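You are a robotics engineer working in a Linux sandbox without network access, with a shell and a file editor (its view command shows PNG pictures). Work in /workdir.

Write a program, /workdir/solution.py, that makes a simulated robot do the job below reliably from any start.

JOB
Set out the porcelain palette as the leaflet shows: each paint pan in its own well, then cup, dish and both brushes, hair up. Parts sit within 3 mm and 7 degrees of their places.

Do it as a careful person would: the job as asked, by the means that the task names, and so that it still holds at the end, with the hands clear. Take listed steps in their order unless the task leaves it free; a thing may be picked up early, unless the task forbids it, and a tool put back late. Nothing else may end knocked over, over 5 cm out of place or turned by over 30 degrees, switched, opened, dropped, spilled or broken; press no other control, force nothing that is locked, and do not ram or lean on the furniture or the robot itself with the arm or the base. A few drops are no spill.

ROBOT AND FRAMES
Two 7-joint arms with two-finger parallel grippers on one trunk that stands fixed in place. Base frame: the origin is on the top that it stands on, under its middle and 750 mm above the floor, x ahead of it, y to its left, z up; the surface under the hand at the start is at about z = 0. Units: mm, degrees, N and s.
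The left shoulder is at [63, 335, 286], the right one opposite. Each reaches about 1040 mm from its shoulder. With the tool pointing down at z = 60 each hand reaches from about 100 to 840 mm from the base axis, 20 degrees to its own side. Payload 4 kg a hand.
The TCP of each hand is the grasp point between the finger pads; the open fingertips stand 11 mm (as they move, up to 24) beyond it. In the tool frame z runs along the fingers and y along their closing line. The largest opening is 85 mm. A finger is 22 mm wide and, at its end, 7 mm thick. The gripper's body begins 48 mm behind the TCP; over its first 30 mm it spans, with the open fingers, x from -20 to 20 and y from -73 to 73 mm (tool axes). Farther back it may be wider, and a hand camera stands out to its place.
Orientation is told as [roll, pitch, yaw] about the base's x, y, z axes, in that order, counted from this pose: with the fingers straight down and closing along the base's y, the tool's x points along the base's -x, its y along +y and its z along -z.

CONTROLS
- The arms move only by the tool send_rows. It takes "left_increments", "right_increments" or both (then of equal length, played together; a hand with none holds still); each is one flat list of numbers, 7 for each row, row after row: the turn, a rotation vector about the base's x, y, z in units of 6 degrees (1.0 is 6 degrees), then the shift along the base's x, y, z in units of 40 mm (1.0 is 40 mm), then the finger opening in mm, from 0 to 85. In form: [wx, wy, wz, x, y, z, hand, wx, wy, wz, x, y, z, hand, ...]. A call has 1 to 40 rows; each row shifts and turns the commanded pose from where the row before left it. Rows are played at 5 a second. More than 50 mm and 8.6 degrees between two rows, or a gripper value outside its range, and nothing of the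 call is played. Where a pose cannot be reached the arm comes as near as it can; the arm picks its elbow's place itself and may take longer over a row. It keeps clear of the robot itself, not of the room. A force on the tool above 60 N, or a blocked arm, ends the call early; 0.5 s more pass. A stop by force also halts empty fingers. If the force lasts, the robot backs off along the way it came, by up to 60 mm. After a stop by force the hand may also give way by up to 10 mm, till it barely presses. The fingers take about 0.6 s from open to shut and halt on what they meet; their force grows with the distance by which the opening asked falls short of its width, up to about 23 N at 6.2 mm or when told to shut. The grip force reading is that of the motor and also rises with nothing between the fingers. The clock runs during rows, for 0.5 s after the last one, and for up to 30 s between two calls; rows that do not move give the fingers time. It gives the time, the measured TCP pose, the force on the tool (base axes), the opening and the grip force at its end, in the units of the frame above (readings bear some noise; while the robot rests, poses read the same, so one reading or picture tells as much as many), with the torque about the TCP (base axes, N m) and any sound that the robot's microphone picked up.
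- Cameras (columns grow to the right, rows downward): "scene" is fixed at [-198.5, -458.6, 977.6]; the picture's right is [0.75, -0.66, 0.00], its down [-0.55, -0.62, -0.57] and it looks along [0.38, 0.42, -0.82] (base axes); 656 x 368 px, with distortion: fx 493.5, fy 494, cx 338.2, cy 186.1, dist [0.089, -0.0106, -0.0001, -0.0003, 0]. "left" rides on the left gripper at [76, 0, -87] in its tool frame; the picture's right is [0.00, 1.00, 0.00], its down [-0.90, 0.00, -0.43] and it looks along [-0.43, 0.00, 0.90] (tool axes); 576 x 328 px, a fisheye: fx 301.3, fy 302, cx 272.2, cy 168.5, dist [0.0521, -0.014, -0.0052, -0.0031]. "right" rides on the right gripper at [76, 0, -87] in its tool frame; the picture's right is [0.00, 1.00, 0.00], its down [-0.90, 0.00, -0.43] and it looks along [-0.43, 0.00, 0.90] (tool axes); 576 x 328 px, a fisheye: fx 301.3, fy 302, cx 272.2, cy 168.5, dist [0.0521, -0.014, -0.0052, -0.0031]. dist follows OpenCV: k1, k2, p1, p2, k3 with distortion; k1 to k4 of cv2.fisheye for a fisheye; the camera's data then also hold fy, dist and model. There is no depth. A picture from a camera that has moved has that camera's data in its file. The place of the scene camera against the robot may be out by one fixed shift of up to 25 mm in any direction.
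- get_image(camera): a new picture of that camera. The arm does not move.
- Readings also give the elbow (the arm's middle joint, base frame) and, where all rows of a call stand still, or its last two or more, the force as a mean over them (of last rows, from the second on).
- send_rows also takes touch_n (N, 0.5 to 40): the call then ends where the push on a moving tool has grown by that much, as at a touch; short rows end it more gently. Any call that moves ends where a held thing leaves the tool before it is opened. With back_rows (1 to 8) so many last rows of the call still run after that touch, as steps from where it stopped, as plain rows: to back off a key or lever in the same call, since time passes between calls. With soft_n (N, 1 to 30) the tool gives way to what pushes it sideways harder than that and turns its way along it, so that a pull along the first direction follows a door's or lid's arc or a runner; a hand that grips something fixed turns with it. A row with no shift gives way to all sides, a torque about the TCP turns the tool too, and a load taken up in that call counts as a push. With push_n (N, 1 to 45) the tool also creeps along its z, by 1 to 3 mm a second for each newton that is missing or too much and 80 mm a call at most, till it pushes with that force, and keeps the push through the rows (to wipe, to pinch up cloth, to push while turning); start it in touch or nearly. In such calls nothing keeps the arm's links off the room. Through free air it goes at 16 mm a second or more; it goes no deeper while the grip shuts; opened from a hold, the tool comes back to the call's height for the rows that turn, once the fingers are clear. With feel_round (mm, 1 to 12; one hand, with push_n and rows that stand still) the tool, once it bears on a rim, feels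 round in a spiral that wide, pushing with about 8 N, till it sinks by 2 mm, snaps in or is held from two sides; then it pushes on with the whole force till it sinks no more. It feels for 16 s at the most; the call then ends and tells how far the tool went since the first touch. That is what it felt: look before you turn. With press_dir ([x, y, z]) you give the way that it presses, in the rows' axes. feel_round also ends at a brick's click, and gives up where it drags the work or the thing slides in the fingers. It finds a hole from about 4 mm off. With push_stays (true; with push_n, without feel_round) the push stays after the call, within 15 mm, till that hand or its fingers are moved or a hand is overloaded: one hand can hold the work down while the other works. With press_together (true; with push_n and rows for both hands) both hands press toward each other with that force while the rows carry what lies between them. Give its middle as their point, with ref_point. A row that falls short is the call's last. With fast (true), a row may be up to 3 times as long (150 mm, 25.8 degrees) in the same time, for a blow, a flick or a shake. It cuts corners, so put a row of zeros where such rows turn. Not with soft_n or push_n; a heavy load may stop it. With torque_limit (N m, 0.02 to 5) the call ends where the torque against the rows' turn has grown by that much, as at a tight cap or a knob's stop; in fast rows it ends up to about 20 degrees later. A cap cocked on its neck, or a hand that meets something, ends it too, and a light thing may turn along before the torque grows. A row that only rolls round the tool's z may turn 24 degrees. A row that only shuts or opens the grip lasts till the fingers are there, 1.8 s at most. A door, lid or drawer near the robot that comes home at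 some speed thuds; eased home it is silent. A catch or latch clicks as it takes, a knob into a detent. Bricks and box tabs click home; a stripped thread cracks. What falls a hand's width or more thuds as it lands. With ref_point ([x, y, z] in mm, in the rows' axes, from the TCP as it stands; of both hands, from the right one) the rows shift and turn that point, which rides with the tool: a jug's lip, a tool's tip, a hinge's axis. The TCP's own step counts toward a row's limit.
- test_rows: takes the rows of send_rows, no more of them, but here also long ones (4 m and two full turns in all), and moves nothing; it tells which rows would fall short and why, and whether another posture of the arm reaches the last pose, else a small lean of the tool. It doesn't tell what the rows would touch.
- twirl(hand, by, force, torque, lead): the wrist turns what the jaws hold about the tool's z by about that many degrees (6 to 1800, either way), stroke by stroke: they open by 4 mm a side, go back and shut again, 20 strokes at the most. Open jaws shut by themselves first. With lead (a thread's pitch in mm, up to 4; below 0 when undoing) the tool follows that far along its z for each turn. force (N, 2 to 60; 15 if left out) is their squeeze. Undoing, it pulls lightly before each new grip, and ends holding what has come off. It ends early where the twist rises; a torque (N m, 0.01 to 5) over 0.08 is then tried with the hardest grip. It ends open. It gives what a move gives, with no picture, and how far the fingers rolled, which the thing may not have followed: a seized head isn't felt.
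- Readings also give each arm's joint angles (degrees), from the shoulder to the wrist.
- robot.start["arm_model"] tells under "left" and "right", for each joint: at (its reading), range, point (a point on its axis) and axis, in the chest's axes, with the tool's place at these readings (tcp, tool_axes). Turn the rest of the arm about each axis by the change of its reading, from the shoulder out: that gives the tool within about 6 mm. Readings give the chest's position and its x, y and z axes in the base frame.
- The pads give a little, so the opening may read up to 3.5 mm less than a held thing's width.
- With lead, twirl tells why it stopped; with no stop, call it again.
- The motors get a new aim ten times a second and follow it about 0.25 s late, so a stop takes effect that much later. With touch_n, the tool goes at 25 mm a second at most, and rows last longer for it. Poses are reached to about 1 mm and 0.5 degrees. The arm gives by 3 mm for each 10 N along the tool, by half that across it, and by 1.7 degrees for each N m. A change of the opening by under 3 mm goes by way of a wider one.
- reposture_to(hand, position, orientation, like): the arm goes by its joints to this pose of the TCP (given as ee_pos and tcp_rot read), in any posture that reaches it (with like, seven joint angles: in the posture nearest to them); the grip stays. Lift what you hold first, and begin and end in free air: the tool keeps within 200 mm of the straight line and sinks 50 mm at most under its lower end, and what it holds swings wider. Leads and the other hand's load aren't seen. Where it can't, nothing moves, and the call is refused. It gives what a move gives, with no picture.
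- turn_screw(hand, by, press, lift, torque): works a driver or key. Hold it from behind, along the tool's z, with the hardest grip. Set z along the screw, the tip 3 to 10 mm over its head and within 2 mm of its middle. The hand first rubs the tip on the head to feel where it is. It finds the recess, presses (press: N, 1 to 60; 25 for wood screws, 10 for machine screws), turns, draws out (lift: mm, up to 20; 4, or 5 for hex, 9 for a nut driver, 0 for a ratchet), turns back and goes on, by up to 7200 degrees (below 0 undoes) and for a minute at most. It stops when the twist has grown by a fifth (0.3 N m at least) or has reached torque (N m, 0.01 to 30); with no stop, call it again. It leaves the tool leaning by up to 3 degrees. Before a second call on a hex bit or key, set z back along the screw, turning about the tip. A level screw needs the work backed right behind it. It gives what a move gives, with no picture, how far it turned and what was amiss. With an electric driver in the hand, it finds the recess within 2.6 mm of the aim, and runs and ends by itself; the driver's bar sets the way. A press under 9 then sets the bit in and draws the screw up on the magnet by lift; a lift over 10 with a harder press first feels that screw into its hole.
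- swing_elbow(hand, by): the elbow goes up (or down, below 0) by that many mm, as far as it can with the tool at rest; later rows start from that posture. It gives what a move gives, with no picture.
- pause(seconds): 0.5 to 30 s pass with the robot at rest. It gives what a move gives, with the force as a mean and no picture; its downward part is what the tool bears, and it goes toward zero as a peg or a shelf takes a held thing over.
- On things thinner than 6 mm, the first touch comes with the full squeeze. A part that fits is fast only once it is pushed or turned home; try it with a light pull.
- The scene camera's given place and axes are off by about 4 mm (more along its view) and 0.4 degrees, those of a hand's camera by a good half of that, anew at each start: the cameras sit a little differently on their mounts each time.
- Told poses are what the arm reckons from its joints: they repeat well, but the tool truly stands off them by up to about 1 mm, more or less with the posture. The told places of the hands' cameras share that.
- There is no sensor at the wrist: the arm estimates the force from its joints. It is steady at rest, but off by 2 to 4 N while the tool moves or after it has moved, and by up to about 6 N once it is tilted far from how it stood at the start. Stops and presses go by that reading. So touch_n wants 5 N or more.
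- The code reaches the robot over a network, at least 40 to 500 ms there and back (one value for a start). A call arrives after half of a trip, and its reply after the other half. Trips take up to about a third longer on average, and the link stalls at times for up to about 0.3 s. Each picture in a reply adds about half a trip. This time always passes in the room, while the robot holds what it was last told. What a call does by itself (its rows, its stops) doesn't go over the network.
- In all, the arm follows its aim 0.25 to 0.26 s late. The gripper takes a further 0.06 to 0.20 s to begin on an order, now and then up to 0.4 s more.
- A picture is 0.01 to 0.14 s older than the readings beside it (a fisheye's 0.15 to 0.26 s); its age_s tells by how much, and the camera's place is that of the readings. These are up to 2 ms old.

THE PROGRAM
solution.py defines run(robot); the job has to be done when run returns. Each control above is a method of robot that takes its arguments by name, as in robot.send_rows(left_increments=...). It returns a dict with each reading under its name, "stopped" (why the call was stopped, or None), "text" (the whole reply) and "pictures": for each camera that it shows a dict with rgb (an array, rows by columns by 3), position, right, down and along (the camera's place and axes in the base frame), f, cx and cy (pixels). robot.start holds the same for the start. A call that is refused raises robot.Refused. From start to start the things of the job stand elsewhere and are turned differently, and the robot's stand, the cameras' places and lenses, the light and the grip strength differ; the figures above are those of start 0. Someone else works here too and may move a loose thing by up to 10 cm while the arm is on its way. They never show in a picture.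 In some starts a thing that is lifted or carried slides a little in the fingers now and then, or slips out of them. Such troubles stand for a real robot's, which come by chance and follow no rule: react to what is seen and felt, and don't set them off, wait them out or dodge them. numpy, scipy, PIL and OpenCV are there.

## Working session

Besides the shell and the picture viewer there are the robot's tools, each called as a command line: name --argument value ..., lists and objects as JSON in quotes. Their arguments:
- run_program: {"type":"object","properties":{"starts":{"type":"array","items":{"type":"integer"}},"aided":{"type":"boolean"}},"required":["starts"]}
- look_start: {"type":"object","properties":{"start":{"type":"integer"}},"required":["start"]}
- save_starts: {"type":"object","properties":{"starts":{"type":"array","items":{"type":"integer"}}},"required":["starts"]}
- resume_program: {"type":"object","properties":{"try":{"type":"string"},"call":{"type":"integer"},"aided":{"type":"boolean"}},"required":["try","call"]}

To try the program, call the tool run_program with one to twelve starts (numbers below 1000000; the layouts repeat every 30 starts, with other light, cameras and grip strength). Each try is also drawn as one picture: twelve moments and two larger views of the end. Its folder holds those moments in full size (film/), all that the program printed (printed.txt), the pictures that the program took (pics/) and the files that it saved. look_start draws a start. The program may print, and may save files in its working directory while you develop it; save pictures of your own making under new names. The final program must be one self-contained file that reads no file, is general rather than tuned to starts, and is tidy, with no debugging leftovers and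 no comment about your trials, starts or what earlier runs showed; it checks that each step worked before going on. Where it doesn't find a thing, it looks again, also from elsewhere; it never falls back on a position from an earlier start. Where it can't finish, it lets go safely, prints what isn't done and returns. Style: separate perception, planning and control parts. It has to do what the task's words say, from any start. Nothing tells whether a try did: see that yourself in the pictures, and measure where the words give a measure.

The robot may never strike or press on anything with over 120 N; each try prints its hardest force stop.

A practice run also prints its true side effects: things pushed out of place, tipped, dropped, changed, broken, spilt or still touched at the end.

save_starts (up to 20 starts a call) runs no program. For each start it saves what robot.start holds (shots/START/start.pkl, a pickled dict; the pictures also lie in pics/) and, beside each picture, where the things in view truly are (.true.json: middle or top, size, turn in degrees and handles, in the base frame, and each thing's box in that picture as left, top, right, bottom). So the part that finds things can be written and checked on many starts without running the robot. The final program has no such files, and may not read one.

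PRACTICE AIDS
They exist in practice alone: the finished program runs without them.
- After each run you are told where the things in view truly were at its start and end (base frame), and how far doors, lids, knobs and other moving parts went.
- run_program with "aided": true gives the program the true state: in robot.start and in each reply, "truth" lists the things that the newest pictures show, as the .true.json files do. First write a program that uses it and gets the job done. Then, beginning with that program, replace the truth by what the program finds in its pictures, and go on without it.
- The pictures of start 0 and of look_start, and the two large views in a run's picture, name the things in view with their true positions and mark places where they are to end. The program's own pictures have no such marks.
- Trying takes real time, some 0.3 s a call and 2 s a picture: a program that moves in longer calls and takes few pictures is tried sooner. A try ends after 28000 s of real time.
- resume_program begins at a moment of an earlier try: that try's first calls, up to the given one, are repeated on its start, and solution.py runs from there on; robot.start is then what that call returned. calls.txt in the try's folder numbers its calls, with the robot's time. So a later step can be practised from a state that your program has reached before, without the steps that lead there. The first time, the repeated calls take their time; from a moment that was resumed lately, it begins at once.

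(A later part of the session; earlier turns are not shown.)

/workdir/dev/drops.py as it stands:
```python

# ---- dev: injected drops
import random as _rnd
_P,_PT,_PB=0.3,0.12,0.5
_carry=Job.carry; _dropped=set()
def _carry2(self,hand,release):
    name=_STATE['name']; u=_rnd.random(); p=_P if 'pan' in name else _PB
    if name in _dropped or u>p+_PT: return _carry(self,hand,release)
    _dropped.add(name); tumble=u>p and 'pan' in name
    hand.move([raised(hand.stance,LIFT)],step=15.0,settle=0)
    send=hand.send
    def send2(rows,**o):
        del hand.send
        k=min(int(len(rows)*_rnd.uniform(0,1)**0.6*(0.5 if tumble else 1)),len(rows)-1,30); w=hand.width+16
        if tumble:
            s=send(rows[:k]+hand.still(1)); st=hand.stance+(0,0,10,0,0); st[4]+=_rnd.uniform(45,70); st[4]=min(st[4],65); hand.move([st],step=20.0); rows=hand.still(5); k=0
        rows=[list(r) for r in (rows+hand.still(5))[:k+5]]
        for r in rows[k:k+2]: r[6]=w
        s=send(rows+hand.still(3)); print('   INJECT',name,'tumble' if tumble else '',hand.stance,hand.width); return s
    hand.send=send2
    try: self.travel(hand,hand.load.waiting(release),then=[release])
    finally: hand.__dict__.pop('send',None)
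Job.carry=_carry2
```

```bash
cd /workdir && cat src/40_world.py src/60_control.py; cat dev/build.py; cat dev/hooks.py
```

```text
# ----------------------------------------------------------------------------
# Perception: what is known about the table
# ----------------------------------------------------------------------------

CLOSE_VIEW = 300.0
SEATED_SUPPORT = {PAN: 0.45, CUP: 0.38, DISH: 0.55, BRUSH: 0.4}  # the share of its edges that a seated part shows


@dataclass(eq=False)
class Part:
    """A loose part that has been seen. Pans have no name of their own: their colours decide."""
    kind: Kind
    pose: np.ndarray
    name: str
    seen_from: float
    trust: int = 0
    misfits: np.ndarray = 0.0
    astray: bool = False  # it doesn't stand on the table as it should, and its pose is rough

    def middle(self):
        return carry(self.pose, Z * self.kind.size[2] / 2)


def lay_of_the_land(views):
    """The world that a survey shows, as yet without its loose parts; None if something is missing."""
    table = find_table(views)
    leaflet = None if table is None else find_leaflet(views, table)
    palette = None if leaflet is None else find_palette(views, table, [leaflet_box(leaflet), *fixed_robot_boxes()])
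    return None if palette is None else World(table, leaflet, palette)


class World:
    def __init__(self, table, leaflet, palette):
        behind_leaflet = leaflet[0, 3] + LEAFLET_DEPTH
        self.table = (table[0], np.array([max(table[1][0], behind_leaflet), table[1][1]]))
        self.leaflet, self.palette = leaflet, palette
        self.rest = None
        self.parts = []
        self.hints = []  # places at which something unknown, faintly like a pan, has shown
        self.placed = []
        self.doubted = set()  # names of parts that were put into their seats but aren't seen there

    def seat(self, name):
        return self.palette @ SEATS[name][1]

    def placed_boxes(self, margin, kinds=(PAN, CUP, DISH, BRUSH)):
        return [SEATS[name][0].box(self.seat(name), margin) for name in self.placed if SEATS[name][0] in kinds]

    def fixed_screens(self):
        return [leaflet_box(self.leaflet), *fixed_robot_boxes()]

    def screens(self):
        """What may stand between a camera and the palette."""
        return [*self.fixed_screens(), *socket_boxes(self.palette), *self.placed_boxes(2.0, (CUP, DISH, BRUSH))]

    def table_screens(self):
        """What may stand between a camera and the table top."""
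        return [*self.screens(), PALETTE.box(self.palette @ shift(z=2)), *self.placed_boxes(2.0, (PAN,))]

    def sight_palette(self, view, blockers=()):
        """The palette's pose as a view shows it, or None if it isn't near where it was."""
        shape, blockers = partial(palette_shape, self.placed), [*self.screens(), *blockers]
        near, far = (fit_pose(view, shape, self.palette, (off, off, 0.5, 0.08, 0.08, off / 3), reaches, blockers)
                     for off, reaches in ((1.2, (5, 3, 2)), (8.0, (16, 10, 5, 3, 2))))
        fit = far if far.agreeing > 1.15 * near.agreeing + 5 else near
        if fit.support < 0.5 and fit.in_view > 20:
            return None
        if fit.agreeing > 60:
            self.palette = levelled(fit.pose)
        return fit.pose

    def search_palette(self, views):
        """Looks for the palette anywhere in some views, and tells whether it was found."""
        guess = find_palette(views, self.table, self.fixed_screens())
        if guess is None:
            return False
        fits = [fit_pose(view, partial(palette_shape, self.placed), guess @ turn(Z * angle),
                         (8, 8, 0.3, 0.05, 0.05, 3), (12, 8, 5, 3, 2), self.fixed_screens())
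                for view in views for angle in (0, 180)]
        fit = max(fits, key=lambda fit: fit.agreeing)
        if fit.support > 0.55:
            self.palette = levelled(fit.pose)
        return fit.support > 0.55

    def seating(self, view, name):
        """Whether a view shows a part in its seat; None if it doesn't show that clearly."""
        kind, seat = SEATS[name]
        others = [SEATS[other][0].box(self.seat(other), 1.0) for other in self.placed if other != name]
        blockers = [*self.fixed_screens(), *socket_boxes(self.palette), PALETTE.box(self.palette), *others]
        palette = self.sight_palette(view, [kind.box(self.seat(name), 2.0)])
        if palette is None:
            return None
        seat = palette @ seat
        spread = (1.5, 1.5, 1.0, 2, 2, 0.01) if kind is BRUSH else (2, 2, 0.2, 0.2, 0.2, 3)
        reach = np.clip(750 / gap_between(view.pose, seat), 2.5, 6)
        fit = fit_pose(view, SHAPES[kind], seat, spread, (reach, reach / 2 + 1, 2), blockers)
        if fit.in_view < 22:
            return None
        if fit.support <= SEATED_SUPPORT[kind] or gap_between(fit.pose, seat) > 2.2:
            return False
        if kind is PAN and is_unpainted(np.median(view.colours(carry(seat, PAINT_CORE)), 0), name, view.table_colour()):
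            return None
        return True

    def sight_stray(self, views, name, around, reach):
        """The pose of a fallen part within some reach of a place; None if none shows, or it stands there as it should."""
        (_, right), (far, left) = self.table
        low, high = np.maximum(around[:2] - reach, (-60, right + 20)), np.minimum(around[:2] + reach, (far, left - 20))
        if not views or (high - low).min() < 30:
            return None
        kind, sought = SEATS[name][0], self.part_named(name)
        known = [*self.screens(), *self.placed_boxes(1.5)]
        known += [part.kind.box(part.pose, 3) for part in self.parts if part is not sought]
        known += [REST.box(self.rest, 3)] if self.rest is not None and kind is not BRUSH else []
        maps = [StrayMap(view, name, low, high, PALETTE.box(self.palette), known) for view in views]
        pose = fit_stray(maps, kind)
        least = 0.25
        if sought is not None and not sought.astray:
            near = gap_between(sought.pose, pose) < max(kind.size) + 10
            least = max(least, share_explained(maps, kind, sought.pose) + 0.3) if near else np.inf
        return pose if share_explained(maps, kind, pose) > least else None

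    def add_stray(self, name, pose):
        kind = SEATS[name][0]
        self.forget(self.part_named(name))
        self.parts.append(Part(kind, pose, None if kind is PAN else name, 0.0, 3, 2.0 * (np.array(PAN_NAMES) != name), True))

    def take_in(self, view):
        """Brings the parts up to date with a view, and gives those that it shows."""
        screens, shown = self.table_screens(), []
        for sighting in spot_things(view, self.table, screens):
            if not sighting.faint or any(part.kind is PAN and gap_between(part.pose, sighting.pose) < 5
                                         and part not in shown for part in self.parts):
                shown.append(self.register(sighting))
            else:
                self.hints.append(place_of(sighting.pose))
        for part in self.parts:
            others = [other.kind.box(other.pose) for other in self.parts if other is not part]
            if (part not in shown and gap_between(view.pose, part.pose) < CLOSE_VIEW
                    and view.slant(part.middle()) < 42 and shows_whole(view, part.kind, part.pose, screens + others)):
                part.trust -= 1
        self.parts = [part for part in self.parts if part.trust > 0]
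        self.locate_rest()
        known = [part.kind.box(part.pose, 12) for part in self.parts]
        known += [] if self.rest is None else [REST.box(self.rest, 10)]
        self.hints = [hint for hint in self.hints if not any(box.contains(hint) for box in known)]
        return shown

    def register(self, sighting):
        alike = [part for part in self.parts
                 if (part.kind, part.name) == (sighting.kind, sighting.name) and not part.astray]
        part = min(alike, key=lambda part: gap_between(part.pose, sighting.pose), default=None)
        if part is None or gap_between(part.pose, sighting.pose) > (40 if part.kind is BRUSH else 15):
            part = Part(sighting.kind, sighting.pose, sighting.name, sighting.distance)
            self.parts.append(part)
        if sighting.distance < max(part.seen_from, CLOSE_VIEW):
            part.pose, part.seen_from = sighting.pose, sighting.distance
        if sighting.kind is PAN:
            part.misfits = part.misfits + sighting.misfits
        part.trust = min(part.trust + 1, 3)
        return part

    def locate_rest(self):
        """The rest lies under the brushes, the red one on its right half."""
        middles = []
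        for name, aside in zip(BRUSH_NAMES, (25, -25)):
            brush = self.part_named(name)
            if brush is not None and not brush.astray and abs(brush.pose[2, 3] - AXIS_ON_REST) < 2:
                hair = brush.pose[:3, 2]
                middle = carry(brush.pose, Z * REST_MIDDLE) + np.cross(Z, hair) * aside
                middles.append((brush.seen_from, flat_pose(*middle[:2], 0, bearing_of(hair))))
        if middles:
            self.rest = min(middles, key=lambda middle: middle[0])[1]

    def part_named(self, name):
        if name not in PAN_NAMES:
            return max((part for part in self.parts if part.name == name),
                       key=lambda part: (part.trust, -part.seen_from), default=None)
        wanted = [pan for pan in PAN_NAMES if pan not in self.placed or pan == name]
        pans = [part for part in self.parts if part.kind is PAN]
        costs = np.full((len(wanted), len(pans) + len(wanted)), 3.0)
        for column, pan in enumerate(pans):
            misfits = pan.misfits - pan.misfits.min()
            costs[:, column] = misfits[[PAN_NAMES.index(other) for other in wanted]] - 0.3 * pan.trust
        column = linear_sum_assignment(costs)[1][wanted.index(name)]
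        return pans[column] if column < len(pans) else None

    def forget(self, part):
        self.parts = [other for other in self.parts if other is not part]

    def mark_placed(self, name, part):
        self.parts = [other for other in self.parts if other is not part and other.name != name]
        self.placed.append(name)
        self.doubted.discard(name)

    def forget_doubles(self):
        """Drops the sightings that are left over once each name has its part."""
        named = [self.part_named(name) for name in SEATS if name not in self.placed]
        self.parts = [part for part in self.parts if part in named]

    def missing(self):
        return [name for name in SEATS if name not in self.placed and self.part_named(name) is None]

    def obstacles(self, apart_from=None):
        """Everything that a hand has to keep clear of, with room for what is uncertain."""
        (_, right), (far, left) = self.table
        level = np.eye(4)
        boxes = [Box(level, (-500, -2000, -100), (2000, 2000, 0)),
                 Box(level, (far - 5, -2000, 0), (2000, 2000, 2000)),
                 Box(level, (-500, -2000, 0), (2000, right + 5, 2000)),
                 Box(level, (-500, left + 100, 0), (2000, 2000, 2000)),
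                 leaflet_box(self.leaflet).grown(8), PALETTE.box(self.palette), *socket_boxes(self.palette),
                 *(box.grown(8) for box in fixed_robot_boxes()), *self.placed_boxes(1.0)]
        boxes += [part.kind.box(part.pose, 1.5) for part in self.parts if part is not apart_from]
        boxes += [SEATS[name][0].box(self.seat(name), 5) for name in self.doubted]
        if self.rest is not None:
            length, width, height = REST.size
            boxes.append(Box(self.rest, (-length / 2, -width / 2, 0), (length / 2, width / 2, REST_PLATE)))
            boxes += [Box(self.rest, (sign * 44, -width / 2, 0), (sign * length / 2, width / 2, height))
                      for sign in (1, -1)]
        return boxes


# ----------------------------------------------------------------------------
# Control
# ----------------------------------------------------------------------------

ROW_SHIFT, ROW_TURN, MOST_ROWS = 40.0, 6.0, 40
HOME_JOINTS = [0, -5, 0, 85, 0, 100, 0]


class Setback(Exception):
    """A step didn't work out; the part at hand has to be looked for and tried anew."""


class OutOfReach(Setback):
    """The arm can't make a move that was planned."""


class Misgrip(Setback):
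    """The fingers didn't find the part as it was seen."""


class Slipped(Setback):
    """A part has left the fingers."""


class Stuck(Setback):
    """No hand can take a part from where it is."""


class Jammed(Setback):
    """A part, held as it is, doesn't go into its seat."""


class Hand:
    """One arm with its gripper and camera. Every move starts from the measured pose."""

    def __init__(self, robot, side):
        self.robot, self.side = robot, side
        self.reply = robot.start
        self.asked_opening = FULL_OPENING
        picture = robot.start["pictures"].get(side) or robot.get_image(camera=side)["pictures"][side]
        self.camera = Camera(picture, self.pose)
        self.load = None

    def reading(self, name):
        return self.reply[f"{self.side}_{name}"]

    @property
    def pose(self):
        axes = Rotation.from_euler("xyz", self.reading("tcp_rot"), degrees=True).as_matrix()
        return make_pose(self.reading("ee_pos"), axes) @ TOOL_DOWN

    @property
    def stance(self):
        return stance_of(self.pose, self.side)

    @property
    def width(self):
        return float(self.reading("grip_width"))

    @property
    def eye(self):
        return place_of(self.pose @ self.camera.mount)

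    def holds(self):
        return self.load is not None and self.width > self.load.width - 4.5

    def balls(self, opening=None):
        """The room that the hand takes up, with what it holds."""
        return hand_balls(max(self.width, opening or 0)) if self.load is None else self.load.balls

    def is_parked(self):
        return np.abs(self.stance - parking_stance(self.side)).max() < 5

    def is_wound_up(self):
        """Whether the arm's own choices have taken it far from the posture that is planned with."""
        upright_elbow = arm_posture(self.side, self.stance[None])[1][0]
        return abs(self.reading("joint angles")[2]) > 55 or np.linalg.norm(upright_elbow - self.reading("elbow")) > 130

    def command(self, control, **arguments):
        try:
            self.reply = control(**arguments)
        except self.robot.Refused as refusal:
            raise OutOfReach(f"the {self.side} arm refused: {refusal}") from None

    def look(self):
        picture = self.robot.get_image(camera=self.side)["pictures"][self.side]
        return View(self.camera, self.pose, self.width, picture["rgb"])

    def rows(self, poses, opening):
        rows = []
        for start, end in zip([self.pose, *poses], poses):
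            rows.append([*turn_between(start, end) / ROW_TURN, *(end - start)[:3, 3] / ROW_SHIFT, opening])
        return rows

    def increments(self, rows):
        return {f"{self.side}_increments": [round(float(value), 5) for row in rows for value in row]}

    def send(self, rows, **options):
        """Plays rows and tells why they were stopped, or None."""
        for first in range(0, len(rows), MOST_ROWS):
            self.command(self.robot.send_rows, **self.increments(rows[first:first + MOST_ROWS]), **options)
            if self.reply["stopped"]:
                break
        return self.reply["stopped"]

    def still(self, count):
        return [[0, 0, 0, 0, 0, 0, self.asked_opening]] * count

    def can_follow(self, path):
        """Asks the robot whether every stance of a path is within reach."""
        path = [self.stance, *path]
        coarse = (in_steps(path, 80 * scale, 20 * scale) for scale in itertools.count(1))
        poses = [tool_pose(step) for step in next(steps for steps in coarse if len(steps) <= MOST_ROWS)]
        try:
            return "every row is in reach" in self.robot.test_rows(**self.increments(self.rows(poses, 50)))
        except self.robot.Refused:
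            return False

    def move(self, path, opening=None, step=36.0, settle=1, **options):
        """Follows a path of stances, easing into its end, and tells why it was stopped, or None."""
        if opening is not None:
            self.asked_opening = opening
        steps = list(in_steps([self.stance, *path], step, 7.5))
        if step > 10:
            steps.insert(-1, 0.25 * [self.stance, *steps][-2] + 0.75 * steps[-1])
        rows = self.rows([tool_pose(stance) for stance in steps], self.asked_opening)
        return self.send(rows + self.still(settle), **options)

    def move_to_touch(self, path, step, force):
        return self.move(path, step=step, touch_n=force) is not None

    def lower_to_touch(self, stance, beyond):
        """Goes down gently, at most so far beyond a stance, and gives the height over it that is left."""
        self.move_to_touch([raised(stance, -beyond)], 2.0, 6)
        return self.stance[2] - stance[2]

    def set_fingers(self, opening):
        self.asked_opening = opening
        self.send(self.still(3))

    def feel_for_hole(self, radius):
        self.send(self.still(2), push_n=8, feel_round=radius, press_dir=[0, 0, -1])

    def unwind(self):
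        """Goes by the joints, a little at a time, to the parking stance in the planned posture."""
        position = [float(value) for value in parking_stance(self.side)[:3]]
        joints = np.array(self.reading("joint angles"), float)
        for like in np.linspace(joints, HOME_JOINTS, 2 + int(abs(joints[2]) / 60))[1:]:
            self.command(self.robot.reposture_to, hand=self.side, position=position, orientation=[0, 0, 180],
                         like=[round(float(angle), 1) for angle in like])


import glob,sys,re
s=''.join(open(f).read() for f in sorted(glob.glob('/workdir/src/*.py')))
if '--dev' in sys.argv: s+=open('/workdir/dev/hooks.py').read()
else:
    s=s.replace('    def note(self, *facts):\n        pass\n\n','')
    s=re.sub(r'(?m)^ +self\.note\(.*\n','',s)
if '--drops' in sys.argv: s+=open('/workdir/dev/drops.py').read()
compile(s,'solution.py','exec'); open('/workdir/solution.py','w').write(s); print(len(s.splitlines()),'lines')

# ---- dev hooks
import pickle as _pk, time as _time, traceback as _tb
_LOG=[]; _STATE={'n':0,'t':0}; _F=[]
np.set_printoptions(suppress=True,precision=2,linewidth=220)
_print=print
def print(*a): _F.append(' '.join(str(x) for x in a))
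def _six(a,b):
    d=inverse(a)@b; return np.r_[d[:3,3],Rotation.from_matrix(d[:3,:3]).as_rotvec(degrees=True)]
def _true(v,name):
    words=name.split()
    for t in v.truth or ():
        if all(w in t['name'] for w in words): return t
def _look2(self):
    r=self.robot.get_image(camera=self.side); _STATE['n']+=1
    v=View(self.camera,self.pose,self.width,r["pictures"][self.side]['rgb']); v.n=_STATE['n']; v.truth=r.get('truth'); v.side=self.side
    _LOG.append(('look',v.n,self.side,self.width,self.pose,self.camera.mount.copy(),v.truth,_STATE.get('name')))
    for t in v.truth or ():
        o=_POS.get(t['name']); _POS[t['name']]=t
        if o and np.linalg.norm(np.subtract(o['centre'],t['centre']))>4 and not all(w in t['name'] for w in _STATE.get('carried','-').split()): print('   MOVED pic',v.n,t['name'],o['centre'],o['yaw'],'->',t['centre'],t['yaw'],t['tilt'])
    return v
_POS={}
Hand.look=_look2
_send=Hand.send
def _send2(self,rows,**o):
    s=_send(self,rows,**o); _STATE['t']=self.reply['time_s']
    if s and (('touch_n' not in o and 'push_n' not in o) or 'as much as was asked' not in s and 'sank' not in s): print('   STOP',self.side,_STATE['t'],s,self.stance,self.width)
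    for k in self.reply:
        if 'sound' in k and self.reply[k]: print('   SOUND',_STATE['t'],self.reply[k])
    return s
Hand.send=_send2
def _cf2(self,path):
    class R:
        Refused=self.robot.Refused
        def test_rows(_,**k):
            t=real.test_rows(**k)
            if 'every row is in reach' not in t: print('   cannot follow',self.side,self.stance.round(),'to',np.round(path[-1]),len(path),np.round(self.reading('joint angles')),str(t.get('text',t))[:260].replace('\n',' '))
            return t
    real=self.robot; self.robot=R()
    try: return _cf(self,path)
    finally: self.robot=real
_cf=Hand.can_follow; Hand.can_follow=_cf2
_unw=Hand.unwind
def _unw2(self):
    j=np.round(self.reading('joint angles')); _unw(self); print('   unwind',self.side,j,np.round(self.reading('joint angles')))
Hand.unwind=_unw2
def _note(self,what,*f):
    if what=='held':
        v,hand,fit=f; load=hand.load; new=inverse(v.tool)@fit.pose; first=not hasattr(load,'seen'); _STATE['carried']=_STATE['name']; load.seen=1; what='gripped' if first else 'over seat'
        t=_true(v,_STATE['name']); k=load.part.kind
        tr='' if t is None else ('true-est',carry(inverse(v.tool),t['centre'])-carry(new,Z*k.size[2]/2),'tilt',t['tilt'])
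        print('  ',what,'pic',v.n,'w',hand.width,'d',(new-load.held)[:3,3],turn_between(load.held,new),fit.agreeing,fit.in_view,*tr)
        _LOG.append((what,v.n,k.name,load.held.copy(),new,self.world.palette.copy(),list(self.world.placed)))
    elif what=='placed':
        t=_true(f[0],f[1]); _STATE['carried']='-'; print('   placed pic',f[0].n,t and (carry(inverse(self.world.seat(f[1])),t['centre']),t['tilt']))
        _LOG.append((what,f[0].n,f[1],self.world.palette.copy(),list(self.world.placed)))
    elif what=='stray':
        vs,name,point,pose=f; t=next((t for v in vs if (t:=_true(v,name))),None); k=SEATS[name][0]
        print('   stray pics',[v.n for v in vs],pose is not None and (carry(pose,Z*k.size[2]/2),round(tilt_of(pose))),'share',_STATE.get('share'),'true',t and (t['centre'],t['tilt']))
        _LOG.append((what,[v.n for v in vs],name,point,pose,self.world.palette.copy(),list(self.world.placed),[(p.kind.name,p.pose,p.name,p.misfits,p.trust,p.astray) for p in self.world.parts],self.world.rest))
    elif what=='lost':
        print('   lost pic',f[0].n,f[1].stance,_true(f[0],_STATE['name']))
    else: print('  ',what,*[x[:70] if isinstance(x,str) else x for x in f])
Job.note=_note
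_pick=Job.pick_up
def _pick2(self,hand,grasp):
    print('   pick',hand.side,grasp.stance,grasp.opening,'pic',_STATE['n'],'j3',hand.reading('joint angles')[2]); _LOG.append(('pick',_STATE['n'],grasp.part.kind.name,grasp.part.pose.copy())); return _pick(self,hand,grasp)
Job.pick_up=_pick2
_so=Job.set_out
def _so2(self,name,*a):
    print(name,_STATE['t']); _STATE['name']=name; return _so(self,name,*a)
Job.set_out=_so2
_cc=Job.calibrate_camera
def _cc2(self,side):
    _cc(self,side); print('   cal',side,self.world.palette[:3,3],round(yaw_of(self.world.palette),2),self.hands[side].camera.mount[:3,3])
Job.calibrate_camera=_cc2
_fp=fit_pose; _LAST=[]
def fit_pose(*a,**k):
    f=_fp(*a,**k); _LAST.append(f); del _LAST[:-3]; return f
_sp=World.sight_palette
def _sp2(self,view,blockers=()):
    old=self.palette; p=_sp(self,view,blockers); a,b=_LAST[-2:]
    if not _STATE.get('quiet'): print('   pal',a.agreeing,a.in_view,b.agreeing,b.in_view,None if p is None else _six(old,p))
    return p
World.sight_palette=_sp2
_se=World.seating
def _se2(self,view,name):
    _STATE['quiet']=1; r=_se(self,view,name); _STATE['quiet']=0; f=_LAST[-1]; print('   seating',name,r,'pic',view.n,f.agreeing,f.in_view,_six(self.seat(name),f.pose)); return r
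World.seating=_se2
_fs=fit_stray
def fit_stray(maps,kind):
    p=_fs(maps,kind); s=float(share_explained(maps,kind,p)); _STATE['share']=round(s,2)
    if len(maps)==1: print('   glimpse pic',_STATE['n'],carry(p,Z*kind.size[2]/2),round(tilt_of(p)),round(s,2))
    return p
_rv=Job.review
def _rv2(self):
    print('review',_STATE['t']); _rv(self)
Job.review=_rv2
_run=run
def run(robot):
    jobs=[]; init=Job.__init__
    def init2(self,r): init(self,r); jobs.append(self)
    Job.__init__=init2
    try: _run(robot)
    except BaseException: print(_tb.format_exc()); _print('CRASH')
    w=jobs[0].world
    _pk.dump((_LOG,w and (w.table,w.leaflet,w.palette)),open('log.pkl','wb')); print('END',_STATE['t'],w and len(w.placed),'cpu',round(_time.process_time()))
    open('log.txt','w').write('\n'.join(_F)+'\n')
```

run_program --starts '[92,72,73,74,75,76,77,78,79,80,81,82]' --aided true

```text
start 92: the program ran to its end; ended at 627 s after 388 calls; force stops 0; side effects: none; picture: runs/015_start92/film.png
truly, at the start (base frame, mm): porcelain palette middle [377.0, 69.0, 23.0], turned -89.0 degrees; yellow paint pan middle [329.0, -145.0, 8.0], turned 16.0 degrees; orange paint pan middle [437.0, 410.0, 8.0], turned 81.0 degrees; red paint pan middle [271.0, -122.0, 8.0], turned 19.0 degrees; pink paint pan middle [327.0, 264.0, 8.0], turned 25.0 degrees; purple paint pan middle [118.0, 191.0, 8.0], turned -104.0 degrees; blue paint pan middle [254.0, 107.0, 8.0], turned 4.0 degrees; teal paint pan middle [214.0, 184.0, 8.0], turned -34.0 degrees; green paint pan middle [126.0, -146.0, 8.0], turned 74.0 degrees; ochre paint pan middle [438.0, -169.0, 8.0], turned 20.0 degrees; brown paint pan middle [349.0, -447.0, 8.0], turned 74.0 degrees;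 grey paint pan middle [351.0, 416.0, 8.0], turned -33.0 degrees; black paint pan middle [193.0, 116.0, 8.0], turned -42.0 degrees; water cup middle [408.0, 250.0, 25.0], turned 112.0 degrees; mixing dish middle [426.0, 544.0, 10.0], turned 171.0 degrees; red mop brush middle [243.0, -321.0, 20.0], turned -80.0 degrees
truly, at the end (base frame, mm): porcelain palette middle [377.0, 69.0, 23.0], turned -89.0 degrees; yellow paint pan middle [367.0, 171.0, 17.0], turned 91.0 degrees; orange paint pan middle [368.0, 130.0, 17.0], turned 91.0 degrees; red paint pan middle [368.0, 89.0, 17.0], turned 91.0 degrees; pink paint pan middle [369.0, 48.0, 17.0], turned -89.0 degrees; purple paint pan middle [369.0, 7.0, 17.0], turned -89.0 degrees; blue paint pan middle [370.0, -34.0, 17.0], turned -89.0 degrees; teal paint pan middle [316.0, 171.0, 17.0], turned -89.0 degrees; green paint pan middle [316.0, 130.0, 17.0], turned 91.0 degrees; ochre paint pan middle [317.0, 89.0, 17.0], turned 91.0 degrees; brown paint pan middle [318.0, 48.0, 17.0], turned 91.0 degrees; grey paint pan middle [318.0, 6.0, 17.0], turned -89.0 degrees; black paint pan middle [319.0, -35.0, 17.0], turned -89.0 degrees; water cup middle [428.0, 161.0, 35.0], turned 113.0 degrees; mixing dish middle [428.0, 87.0, 20.0], turned 90.0 degrees; red mop brush middle [429.0, 14.0, 105.0], turned -135.0 degrees

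start 72: the program ran to its end; ended at 809 s after 467 calls; force stops 0; side effects: none; picture: runs/015_start72/film.png
truly, at the start (base frame, mm): porcelain palette middle [215.0, 34.0, 23.0], turned -178.0 degrees; yellow paint pan middle [447.0, 103.0, 8.0], turned 25.0 degrees; orange paint pan middle [180.0, 227.0, 8.0], turned -165.0 degrees; red paint pan middle [260.0, -127.0, 8.0], turned -49.0 degrees; pink paint pan middle [463.0, 515.0, 8.0], turned 76.0 degrees; purple paint pan middle [469.0, 230.0, 8.0], turned 173.0 degrees; blue paint pan middle [394.0, 199.0, 8.0], turned 36.0 degrees; teal paint pan middle [296.0, 393.0, 8.0], turned -18.0 degrees; green paint pan middle [316.0, -338.0, 8.0], turned -126.0 degrees; ochre paint pan middle [169.0, -117.0, 8.0], turned 148.0 degrees; brown paint pan middle [418.0, -111.0, 8.0], turned -142.0 degrees; grey paint pan middle [395.0, 140.0, 8.0], turned 17.0 degrees; black paint pan middle [390.0, 436.0, 8.0], turned 74.0 degrees; water cup middle [577.0, 328.0, 25.0], turned 129.0 degrees; mixing dish middle [389.0, 290.0, 10.0], turned 113.0 degrees; red mop brush middle [370.0, -246.0, 20.0], turned -109.0 degrees
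truly, at the end (base frame, mm): porcelain palette middle [215.0, 34.0, 23.0], turned -178.0 degrees; yellow paint pan middle [317.0, 46.0, 17.0], turned 2.0 degrees; orange paint pan middle [276.0, 44.0, 17.0], turned -178.0 degrees; red paint pan middle [235.0, 43.0, 17.0], turned 3.0 degrees; pink paint pan middle [194.0, 42.0, 17.0], turned 2.0 degrees; purple paint pan middle [153.0, 39.0, 17.0], turned -177.0 degrees; blue paint pan middle [113.0, 38.0, 17.0], turned 2.0 degrees; teal paint pan middle [315.0, 97.0, 17.0], turned 2.0 degrees; green paint pan middle [274.0, 96.0, 17.0], turned 2.0 degrees; ochre paint pan middle [233.0, 94.0, 17.0], turned -178.0 degrees; brown paint pan middle [192.0, 92.0, 17.0], turned -178.0 degrees; grey paint pan middle [152.0, 90.0, 17.0], turned 3.0 degrees; black paint pan middle [111.0, 89.0, 17.0], turned 2.0 degrees; water cup middle [309.0, -14.0, 35.0], turned 116.0 degrees; mixing dish middle [235.0, -17.0, 20.0], turned 92.0 degrees; red mop brush middle [161.0, -20.0, 105.0], turned -135.0 degrees

start 73: the program ran to its end; ended at 855 s after 543 calls; force stops 0; side effects: none; picture: runs/015_start73/film.png
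truly, at the start (base frame, mm): porcelain palette middle [189.0, -160.0, 23.0], turned 177.0 degrees; yellow paint pan middle [390.0, -356.0, 8.0], turned -54.0 degrees; orange paint pan middle [330.0, -20.0, 8.0], turned -67.0 degrees; red paint pan middle [232.0, -492.0, 8.0], turned -121.0 degrees; pink paint pan middle [463.0, -138.0, 8.0], turned -3.0 degrees; purple paint pan middle [116.0, 40.0, 8.0], turned 69.0 degrees; blue paint pan middle [478.0, -206.0, 8.0], turned 108.0 degrees; teal paint pan middle [420.0, 108.0, 8.0], turned 130.0 degrees; green paint pan middle [199.0, -394.0, 8.0], turned 81.0 degrees; ochre paint pan middle [297.0, -399.0, 8.0], turned -101.0 degrees; brown paint pan middle [373.0, -272.0, 8.0], turned -82.0 degrees; grey paint pan middle [471.0, -61.0, 8.0], turned -95.0 degrees; black paint pan middle [371.0, 223.0, 8.0], turned -7.0 degrees; water cup middle [344.0, 70.0, 25.0], turned 159.0 degrees; mixing dish middle [164.0, 173.0, 10.0], turned 79.0 degrees; red mop brush middle [446.0, -496.0, 20.0], turned -80.0 degrees
truly, at the end (base frame, mm): porcelain palette middle [189.0, -160.0, 23.0], turned 177.0 degrees; yellow paint pan middle [292.0, -157.0, 17.0], turned -3.0 degrees; orange paint pan middle [251.0, -155.0, 17.0], turned -3.0 degrees; red paint pan middle [210.0, -153.0, 17.0], turned -3.0 degrees; pink paint pan middle [169.0, -151.0, 17.0], turned -3.0 degrees; purple paint pan middle [128.0, -148.0, 17.0], turned -3.0 degrees; blue paint pan middle [87.0, -147.0, 17.0], turned 177.0 degrees; teal paint pan middle [295.0, -106.0, 17.0], turned 177.0 degrees; green paint pan middle [254.0, -104.0, 17.0], turned 176.0 degrees; ochre paint pan middle [213.0, -102.0, 17.0], turned -3.0 degrees; brown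 paint pan middle [172.0, -100.0, 17.0], turned -3.0 degrees; grey paint pan middle [131.0, -97.0, 17.0], turned 177.0 degrees; black paint pan middle [90.0, -96.0, 17.0], turned -3.0 degrees; water cup middle [279.0, -217.0, 35.0], turned 157.0 degrees; mixing dish middle [205.0, -212.0, 20.0], turned 87.0 degrees; red mop brush middle [129.0, -211.0, 105.0], turned 120.0 degrees

start 74: the program ran to its end; ended at 703 s after 398 calls; force stops 0; side effects: none; picture: runs/015_start74/film.png
truly, at the start (base frame, mm): porcelain palette middle [387.0, 35.0, 23.0], turned -114.0 degrees; yellow paint pan middle [413.0, -447.0, 8.0], turned 49.0 degrees; orange paint pan middle [283.0, 264.0, 8.0], turned 41.0 degrees; red paint pan middle [201.0, -32.0, 8.0], turned -21.0 degrees; pink paint pan middle [147.0, 282.0, 8.0], turned 162.0 degrees; purple paint pan middle [265.0, 365.0, 8.0], turned 53.0 degrees; blue paint pan middle [471.0, -227.0, 8.0], turned -32.0 degrees; teal paint pan middle [134.0, 156.0, 8.0], turned -152.0 degrees; green paint pan middle [218.0, -179.0, 8.0], turned 157.0 degrees; ochre paint pan middle [194.0, 71.0, 8.0], turned 123.0 degrees; brown paint pan middle [372.0, -343.0, 8.0], turned 126.0 degrees; grey paint pan middle [400.0, 406.0, 8.0], turned 15.0 degrees; black paint pan middle [188.0, 220.0, 8.0], turned -57.0 degrees; water cup middle [391.0, 254.0, 25.0], turned 119.0 degrees; mixing dish middle [510.0, 309.0, 10.0], turned 67.0 degrees; red mop brush middle [250.0, -350.0, 20.0], turned -69.0 degrees
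truly, at the end (base frame, mm): porcelain palette middle [387.0, 35.0, 23.0], turned -114.0 degrees; yellow paint pan middle [421.0, 132.0, 17.0], turned 67.0 degrees; orange paint pan middle [405.0, 94.0, 17.0], turned 66.0 degrees; red paint pan middle [388.0, 57.0, 17.0], turned 66.0 degrees; pink paint pan middle [371.0, 19.0, 17.0], turned -114.0 degrees; purple paint pan middle [354.0, -18.0, 17.0], turned 66.0 degrees; blue paint pan middle [338.0, -56.0, 17.0], turned -114.0 degrees; teal paint pan middle [374.0, 153.0, 17.0], turned -114.0 degrees; green paint pan middle [358.0, 115.0, 17.0], turned -114.0 degrees; ochre paint pan middle [341.0, 77.0, 17.0], turned 67.0 degrees; brown paint pan middle [324.0, 40.0, 17.0], turned 66.0 degrees; grey paint pan middle [308.0, 2.0, 17.0], turned 66.0 degrees; black paint pan middle [292.0, -35.0, 17.0], turned -114.0 degrees; water cup middle [471.0, 98.0, 35.0], turned 126.0 degrees; mixing dish middle [442.0, 31.0, 20.0], turned 66.0 degrees; red mop brush middle [412.0, -37.0, 105.0], turned -150.0 degrees

start 75: the program ran to its end; ended at 763 s after 438 calls; force stops 0; side effects: none; picture: runs/015_start75/film.png
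truly, at the start (base frame, mm): porcelain palette middle [319.0, 110.0, 23.0], turned -90.0 degrees; yellow paint pan middle [314.0, -66.0, 8.0], turned 152.0 degrees; orange paint pan middle [136.0, 431.0, 8.0], turned -17.0 degrees; red paint pan middle [173.0, -20.0, 8.0], turned -35.0 degrees; pink paint pan middle [399.0, 282.0, 8.0], turned -172.0 degrees; purple paint pan middle [140.0, 521.0, 8.0], turned 151.0 degrees; blue paint pan middle [390.0, -55.0, 8.0], turned -171.0 degrees; teal paint pan middle [179.0, 261.0, 8.0], turned 56.0 degrees; green paint pan middle [196.0, -195.0, 8.0], turned 174.0 degrees; ochre paint pan middle [122.0, 21.0, 8.0], turned 152.0 degrees; brown paint pan middle [187.0, 160.0, 8.0], turned -168.0 degrees; grey paint pan middle [284.0, 468.0, 8.0], turned -142.0 degrees; black paint pan middle [450.0, 219.0, 8.0], turned -105.0 degrees; water cup middle [229.0, 368.0, 25.0], turned -74.0 degrees; mixing dish middle [361.0, 360.0, 10.0], turned -115.0 degrees; red mop brush middle [370.0, -307.0, 20.0], turned -101.0 degrees
truly, at the end (base frame, mm): porcelain palette middle [319.0, 110.0, 23.0], turned -90.0 degrees; yellow paint pan middle [311.0, 213.0, 17.0], turned 90.0 degrees; orange paint pan middle [311.0, 172.0, 17.0], turned 90.0 degrees; red paint pan middle [311.0, 131.0, 17.0], turned -90.0 degrees; pink paint pan middle [311.0, 89.0, 17.0], turned -90.0 degrees; purple paint pan middle [311.0, 48.0, 17.0], turned 90.0 degrees; blue paint pan middle [311.0, 7.0, 17.0], turned -90.0 degrees; teal paint pan middle [260.0, 212.0, 17.0], turned 91.0 degrees; green paint pan middle [260.0, 172.0, 17.0], turned -90.0 degrees; ochre paint pan middle [260.0, 130.0, 17.0], turned 90.0 degrees; brown paint pan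 middle [260.0, 89.0, 17.0], turned -90.0 degrees; grey paint pan middle [260.0, 48.0, 17.0], turned -90.0 degrees; black paint pan middle [260.0, 7.0, 17.0], turned -90.0 degrees; water cup middle [371.0, 202.0, 35.0], turned -74.0 degrees; mixing dish middle [371.0, 128.0, 20.0], turned -180.0 degrees; red mop brush middle [371.0, 54.0, 105.0], turned -121.0 degrees

start 76: the program ran to its end; ended at 737 s after 412 calls; force stops 0; side effects: none; picture: runs/015_start76/film.png
truly, at the start (base frame, mm): porcelain palette middle [378.0, 60.0, 23.0], turned -87.0 degrees; yellow paint pan middle [167.0, 26.0, 8.0], turned 92.0 degrees; orange paint pan middle [347.0, 394.0, 8.0], turned -3.0 degrees; red paint pan middle [227.0, -275.0, 8.0], turned -73.0 degrees; pink paint pan middle [119.0, 202.0, 8.0], turned 10.0 degrees; purple paint pan middle [445.0, 497.0, 8.0], turned -66.0 degrees; blue paint pan middle [241.0, 70.0, 8.0], turned 112.0 degrees; teal paint pan middle [246.0, 136.0, 8.0], turned -102.0 degrees; green paint pan middle [316.0, -177.0, 8.0], turned -110.0 degrees; ochre paint pan middle [450.0, -183.0, 8.0], turned -83.0 degrees; brown paint pan middle [172.0, -23.0, 8.0], turned -68.0 degrees; grey paint pan middle [432.0, 268.0, 8.0], turned -4.0 degrees; black paint pan middle [569.0, 343.0, 8.0], turned 8.0 degrees; water cup middle [304.0, 310.0, 25.0], turned 172.0 degrees; mixing dish middle [211.0, 454.0, 10.0], turned -15.0 degrees; red mop brush middle [466.0, -332.0, 20.0], turned -105.0 degrees
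truly, at the end (base frame, mm): porcelain palette middle [378.0, 60.0, 23.0], turned -87.0 degrees; yellow paint pan middle [365.0, 162.0, 17.0], turned 93.0 degrees; orange paint pan middle [367.0, 120.0, 17.0], turned -87.0 degrees; red paint pan middle [369.0, 80.0, 17.0], turned -87.0 degrees; pink paint pan middle [371.0, 39.0, 17.0], turned 93.0 degrees; purple paint pan middle [372.0, -3.0, 17.0], turned -87.0 degrees; blue paint pan middle [374.0, -43.0, 17.0], turned 93.0 degrees; teal paint pan middle [314.0, 160.0, 17.0], turned -87.0 degrees; green paint pan middle [316.0, 119.0, 17.0], turned -87.0 degrees; ochre paint pan middle [318.0, 77.0, 17.0], turned -87.0 degrees; brown paint pan middle [320.0, 37.0, 17.0], turned -87.0 degrees; grey paint pan middle [322.0, -5.0, 17.0], turned -87.0 degrees; black paint pan middle [323.0, -46.0, 17.0], turned -87.0 degrees; water cup middle [426.0, 153.0, 35.0], turned 175.0 degrees; mixing dish middle [429.0, 80.0, 20.0], turned 2.0 degrees; red mop brush middle [432.0, 6.0, 105.0], turned -135.0 degrees

start 77: the program ran to its end; ended at 865 s after 419 calls; force stops 0; side effects: none; picture: runs/015_start77/film.png
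truly, at the start (base frame, mm): porcelain palette middle [369.0, 10.0, 23.0], turned -90.0 degrees; yellow paint pan middle [225.0, -188.0, 8.0], turned 139.0 degrees; orange paint pan middle [224.0, 42.0, 8.0], turned 95.0 degrees; red paint pan middle [503.0, -147.0, 8.0], turned -47.0 degrees; pink paint pan middle [208.0, 288.0, 8.0], turned -172.0 degrees; purple paint pan middle [445.0, 182.0, 8.0], turned 109.0 degrees; blue paint pan middle [227.0, -456.0, 8.0], turned 119.0 degrees; teal paint pan middle [451.0, 276.0, 8.0], turned 41.0 degrees; green paint pan middle [411.0, -157.0, 8.0], turned -125.0 degrees; ochre paint pan middle [341.0, -257.0, 8.0], turned -8.0 degrees; brown paint pan middle [233.0, -126.0, 8.0], turned -50.0 degrees; grey paint pan middle [203.0, 165.0, 8.0], turned -123.0 degrees; black paint pan middle [316.0, 306.0, 8.0], turned -41.0 degrees; water cup middle [114.0, 216.0, 25.0], turned -87.0 degrees; mixing dish middle [499.0, 126.0, 10.0], turned -179.0 degrees; red mop brush middle [300.0, -373.0, 20.0], turned -87.0 degrees
truly, at the end (base frame, mm): porcelain palette middle [370.0, 10.0, 23.0], turned -90.0 degrees; yellow paint pan middle [361.0, 112.0, 17.0], turned -90.0 degrees; orange paint pan middle [361.0, 72.0, 17.0], turned 90.0 degrees; red paint pan middle [361.0, 31.0, 17.0], turned -90.0 degrees; pink paint pan middle [361.0, -11.0, 17.0], turned -90.0 degrees; purple paint pan middle [361.0, -52.0, 17.0], turned 90.0 degrees; blue paint pan middle [361.0, -92.0, 17.0], turned 90.0 degrees; teal paint pan middle [310.0, 112.0, 17.0], turned 90.0 degrees; green paint pan middle [310.0, 71.0, 17.0], turned -90.0 degrees; ochre paint pan middle [310.0, 31.0, 17.0], turned 90.0 degrees; brown paint pan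 middle [310.0, -10.0, 17.0], turned -90.0 degrees; grey paint pan middle [310.0, -51.0, 17.0], turned -89.0 degrees; black paint pan middle [310.0, -92.0, 17.0], turned -90.0 degrees; water cup middle [421.0, 102.0, 35.0], turned -88.0 degrees; mixing dish middle [421.0, 28.0, 20.0], turned -90.0 degrees; red mop brush middle [421.0, -46.0, 105.0], turned -150.0 degrees

start 78: the program ran to its end; ended at 850 s after 508 calls; force stops 0; side effects: none; picture: runs/015_start78/film.png
truly, at the start (base frame, mm): porcelain palette middle [383.0, 131.0, 23.0], turned -92.0 degrees; yellow paint pan middle [414.0, -127.0, 8.0], turned 142.0 degrees; orange paint pan middle [107.0, 260.0, 8.0], turned -21.0 degrees; red paint pan middle [169.0, -123.0, 8.0], turned 31.0 degrees; pink paint pan middle [403.0, 349.0, 8.0], turned -124.0 degrees; purple paint pan middle [495.0, 420.0, 8.0], turned 168.0 degrees; blue paint pan middle [242.0, 169.0, 8.0], turned 17.0 degrees; teal paint pan middle [473.0, 322.0, 8.0], turned -51.0 degrees; green paint pan middle [199.0, -189.0, 8.0], turned -116.0 degrees; ochre paint pan middle [345.0, -78.0, 8.0], turned 162.0 degrees; brown paint pan middle [245.0, -5.0, 8.0], turned -70.0 degrees; grey paint pan middle [163.0, 44.0, 8.0], turned 4.0 degrees; black paint pan middle [215.0, 244.0, 8.0], turned 137.0 degrees; water cup middle [222.0, 430.0, 25.0], turned -11.0 degrees; mixing dish middle [313.0, 410.0, 10.0], turned -31.0 degrees; red mop brush middle [370.0, -288.0, 20.0], turned -69.0 degrees
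truly, at the end (base frame, mm): porcelain palette middle [383.0, 131.0, 23.0], turned -92.0 degrees; yellow paint pan middle [378.0, 234.0, 17.0], turned 87.0 degrees; orange paint pan middle [377.0, 192.0, 17.0], turned 87.0 degrees; red paint pan middle [375.0, 152.0, 17.0], turned 88.0 degrees; pink paint pan middle [373.0, 111.0, 17.0], turned -93.0 degrees; purple paint pan middle [371.0, 69.0, 17.0], turned 88.0 degrees; blue paint pan middle [370.0, 29.0, 17.0], turned -93.0 degrees; teal paint pan middle [327.0, 236.0, 17.0], turned -92.0 degrees; green paint pan middle [326.0, 195.0, 17.0], turned -93.0 degrees; ochre paint pan middle [324.0, 154.0, 17.0], turned 88.0 degrees; brown paint pan middle [322.0, 113.0, 17.0], turned -92.0 degrees; grey paint pan middle [320.0, 72.0, 17.0], turned 88.0 degrees; black paint pan middle [319.0, 31.0, 17.0], turned 88.0 degrees; water cup middle [437.0, 221.0, 35.0], turned 2.0 degrees; mixing dish middle [434.0, 146.0, 20.0], turned -2.0 degrees; red mop brush middle [432.0, 73.0, 105.0], turned -135.0 degrees

start 79: the program ran to its end; ended at 780 s after 414 calls; force stops 0; side effects: none; picture: runs/015_start79/film.png
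truly, at the start (base frame, mm): porcelain palette middle [354.0, -69.0, 23.0], turned -94.0 degrees; yellow paint pan middle [425.0, -242.0, 8.0], turned 135.0 degrees; orange paint pan middle [469.0, 323.0, 8.0], turned -2.0 degrees; red paint pan middle [338.0, -268.0, 8.0], turned 16.0 degrees; pink paint pan middle [280.0, 177.0, 8.0], turned 154.0 degrees; purple paint pan middle [374.0, 164.0, 8.0], turned 129.0 degrees; blue paint pan middle [267.0, -273.0, 8.0], turned 112.0 degrees; teal paint pan middle [158.0, 11.0, 8.0], turned -28.0 degrees; green paint pan middle [350.0, -493.0, 8.0], turned -74.0 degrees; ochre paint pan middle [220.0, -75.0, 8.0], turned 132.0 degrees; brown paint pan middle [482.0, -230.0, 8.0], turned 90.0 degrees; grey paint pan middle [485.0, -98.0, 8.0], turned 97.0 degrees; black paint pan middle [232.0, 259.0, 8.0], turned 154.0 degrees; water cup middle [384.0, 379.0, 25.0], turned 120.0 degrees; mixing dish middle [110.0, 214.0, 10.0], turned -8.0 degrees; red mop brush middle [327.0, -418.0, 20.0], turned -77.0 degrees
truly, at the end (base frame, mm): porcelain palette middle [354.0, -69.0, 23.0], turned -94.0 degrees; yellow paint pan middle [352.0, 34.0, 17.0], turned 87.0 degrees; orange paint pan middle [350.0, -7.0, 17.0], turned 86.0 degrees; red paint pan middle [347.0, -48.0, 17.0], turned 86.0 degrees; pink paint pan middle [345.0, -89.0, 17.0], turned 87.0 degrees; purple paint pan middle [342.0, -130.0, 17.0], turned 86.0 degrees; blue paint pan middle [340.0, -171.0, 17.0], turned 86.0 degrees; teal paint pan middle [302.0, 37.0, 17.0], turned -94.0 degrees; green paint pan middle [299.0, -4.0, 17.0], turned -94.0 degrees; ochre paint pan middle [296.0, -45.0, 17.0], turned 87.0 degrees; brown paint pan middle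 [294.0, -86.0, 17.0], turned 87.0 degrees; grey paint pan middle [291.0, -127.0, 17.0], turned 86.0 degrees; black paint pan middle [288.0, -168.0, 17.0], turned 87.0 degrees; water cup middle [412.0, 20.0, 35.0], turned 116.0 degrees; mixing dish middle [407.0, -54.0, 20.0], turned -93.0 degrees; red mop brush middle [403.0, -131.0, 105.0], turned -165.0 degrees

start 80: the program ran to its end; ended at 610 s after 391 calls; force stops 0; side effects: none; picture: runs/015_start80/film.png
truly, at the start (base frame, mm): porcelain palette middle [368.0, 8.0, 23.0], turned -97.0 degrees; yellow paint pan middle [228.0, -86.0, 8.0], turned -81.0 degrees; orange paint pan middle [529.0, 348.0, 8.0], turned -29.0 degrees; red paint pan middle [209.0, -190.0, 8.0], turned 77.0 degrees; pink paint pan middle [193.0, 33.0, 8.0], turned 57.0 degrees; purple paint pan middle [119.0, 245.0, 8.0], turned 148.0 degrees; blue paint pan middle [456.0, -172.0, 8.0], turned 33.0 degrees; teal paint pan middle [249.0, 240.0, 8.0], turned 113.0 degrees; green paint pan middle [97.0, -72.0, 8.0], turned -159.0 degrees; ochre paint pan middle [464.0, -285.0, 8.0], turned 11.0 degrees; brown paint pan middle [197.0, 84.0, 8.0], turned -78.0 degrees; grey paint pan middle [423.0, 338.0, 8.0], turned -13.0 degrees; black paint pan middle [372.0, 341.0, 8.0], turned 97.0 degrees; water cup middle [151.0, 456.0, 25.0], turned -9.0 degrees; mixing dish middle [346.0, 271.0, 10.0], turned 54.0 degrees; red mop brush middle [313.0, -299.0, 20.0], turned -102.0 degrees
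truly, at the end (base frame, mm): porcelain palette middle [368.0, 8.0, 23.0], turned -97.0 degrees; yellow paint pan middle [372.0, 110.0, 17.0], turned -97.0 degrees; orange paint pan middle [367.0, 70.0, 17.0], turned -97.0 degrees; red paint pan middle [362.0, 30.0, 17.0], turned 82.0 degrees; pink paint pan middle [357.0, -11.0, 17.0], turned 83.0 degrees; purple paint pan middle [352.0, -52.0, 17.0], turned -98.0 degrees; blue paint pan middle [347.0, -92.0, 17.0], turned 83.0 degrees; teal paint pan middle [322.0, 117.0, 17.0], turned 83.0 degrees; green paint pan middle [317.0, 76.0, 17.0], turned -98.0 degrees; ochre paint pan middle [311.0, 36.0, 17.0], turned 83.0 degrees; brown paint pan middle [306.0, -5.0, 17.0], turned -98.0 degrees; grey paint pan middle [301.0, -45.0, 17.0], turned -98.0 degrees; black paint pan middle [296.0, -86.0, 17.0], turned 83.0 degrees; water cup middle [431.0, 93.0, 35.0], turned -17.0 degrees; mixing dish middle [421.0, 19.0, 20.0], turned 82.0 degrees; red mop brush middle [412.0, -54.0, 105.0], turned -149.0 degrees

start 81: the program ran to its end; ended at 697 s after 442 calls; force stops 0; side effects: none; picture: runs/015_start81/film.png
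truly, at the start (base frame, mm): porcelain palette middle [412.0, -67.0, 23.0], turned -90.0 degrees; yellow paint pan middle [526.0, -267.0, 8.0], turned -101.0 degrees; orange paint pan middle [411.0, 220.0, 8.0], turned 84.0 degrees; red paint pan middle [263.0, 7.0, 8.0], turned 79.0 degrees; pink paint pan middle [387.0, 111.0, 8.0], turned -5.0 degrees; purple paint pan middle [469.0, 227.0, 8.0], turned 51.0 degrees; blue paint pan middle [373.0, -247.0, 8.0], turned 127.0 degrees; teal paint pan middle [160.0, 178.0, 8.0], turned 59.0 degrees; green paint pan middle [489.0, -398.0, 8.0], turned 91.0 degrees; ochre paint pan middle [123.0, -107.0, 8.0], turned 123.0 degrees; brown paint pan middle [148.0, -335.0, 8.0], turned 36.0 degrees; grey paint pan middle [280.0, -123.0, 8.0], turned 124.0 degrees; black paint pan middle [391.0, 316.0, 8.0], turned 3.0 degrees; water cup middle [222.0, 298.0, 25.0], turned -97.0 degrees; mixing dish middle [542.0, 246.0, 10.0], turned -71.0 degrees; red mop brush middle [340.0, -408.0, 20.0], turned -100.0 degrees
truly, at the end (base frame, mm): porcelain palette middle [412.0, -67.0, 23.0], turned -89.0 degrees; yellow paint pan middle [403.0, 35.0, 17.0], turned -90.0 degrees; orange paint pan middle [403.0, -6.0, 17.0], turned 91.0 degrees; red paint pan middle [404.0, -47.0, 17.0], turned 90.0 degrees; pink paint pan middle [403.0, -88.0, 17.0], turned -89.0 degrees; purple paint pan middle [404.0, -129.0, 17.0], turned 91.0 degrees; blue paint pan middle [404.0, -170.0, 17.0], turned 90.0 degrees; teal paint pan middle [352.0, 34.0, 17.0], turned 91.0 degrees; green paint pan middle [352.0, -6.0, 17.0], turned 89.0 degrees; ochre paint pan middle [352.0, -47.0, 17.0], turned 91.0 degrees; brown paint pan middle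 [352.0, -88.0, 17.0], turned -90.0 degrees; grey paint pan middle [353.0, -129.0, 17.0], turned 90.0 degrees; black paint pan middle [354.0, -171.0, 17.0], turned 91.0 degrees; water cup middle [463.0, 25.0, 35.0], turned -97.0 degrees; mixing dish middle [463.0, -50.0, 20.0], turned 90.0 degrees; red mop brush middle [464.0, -123.0, 105.0], turned -163.0 degrees

start 82: the program ran to its end; ended at 647 s after 393 calls; force stops 0; side effects: none; picture: runs/015_start82/film.png
truly, at the start (base frame, mm): porcelain palette middle [374.0, -15.0, 23.0], turned -96.0 degrees; yellow paint pan middle [462.0, -185.0, 8.0], turned 80.0 degrees; orange paint pan middle [506.0, 21.0, 8.0], turned -20.0 degrees; red paint pan middle [163.0, -18.0, 8.0], turned -164.0 degrees; pink paint pan middle [489.0, 160.0, 8.0], turned 79.0 degrees; purple paint pan middle [383.0, 262.0, 8.0], turned 155.0 degrees; blue paint pan middle [386.0, -217.0, 8.0], turned -63.0 degrees; teal paint pan middle [226.0, 39.0, 8.0], turned -175.0 degrees; green paint pan middle [207.0, -94.0, 8.0], turned -65.0 degrees; ochre paint pan middle [243.0, -255.0, 8.0], turned -131.0 degrees; brown paint pan middle [303.0, -222.0, 8.0], turned -116.0 degrees; grey paint pan middle [375.0, 193.0, 8.0], turned 176.0 degrees; black paint pan middle [527.0, 266.0, 8.0], turned 20.0 degrees; water cup middle [207.0, 128.0, 25.0], turned -158.0 degrees; mixing dish middle [117.0, 189.0, 10.0], turned 126.0 degrees; red mop brush middle [299.0, -411.0, 20.0], turned -56.0 degrees
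truly, at the end (base frame, mm): porcelain palette middle [346.0, 37.0, 23.0], turned -96.0 degrees; yellow paint pan middle [349.0, 139.0, 17.0], turned 84.0 degrees; orange paint pan middle [344.0, 98.0, 17.0], turned -96.0 degrees; red paint pan middle [340.0, 58.0, 17.0], turned -97.0 degrees; pink paint pan middle [335.0, 17.0, 17.0], turned 83.0 degrees; purple paint pan middle [330.0, -24.0, 17.0], turned 84.0 degrees; blue paint pan middle [326.0, -64.0, 17.0], turned -97.0 degrees; teal paint pan middle [298.0, 145.0, 17.0], turned -96.0 degrees; green paint pan middle [294.0, 104.0, 17.0], turned -97.0 degrees; ochre paint pan middle [289.0, 63.0, 17.0], turned -96.0 degrees; brown paint pan middle [284.0, 23.0, 17.0], turned -96.0 degrees; grey paint pan middle [280.0, -18.0, 17.0], turned -97.0 degrees; black paint pan middle [275.0, -59.0, 17.0], turned 83.0 degrees; water cup middle [407.0, 122.0, 35.0], turned -165.0 degrees; mixing dish middle [399.0, 49.0, 20.0], turned 174.0 degrees; red mop brush middle [391.0, -25.0, 105.0], turned -150.0 degrees
```

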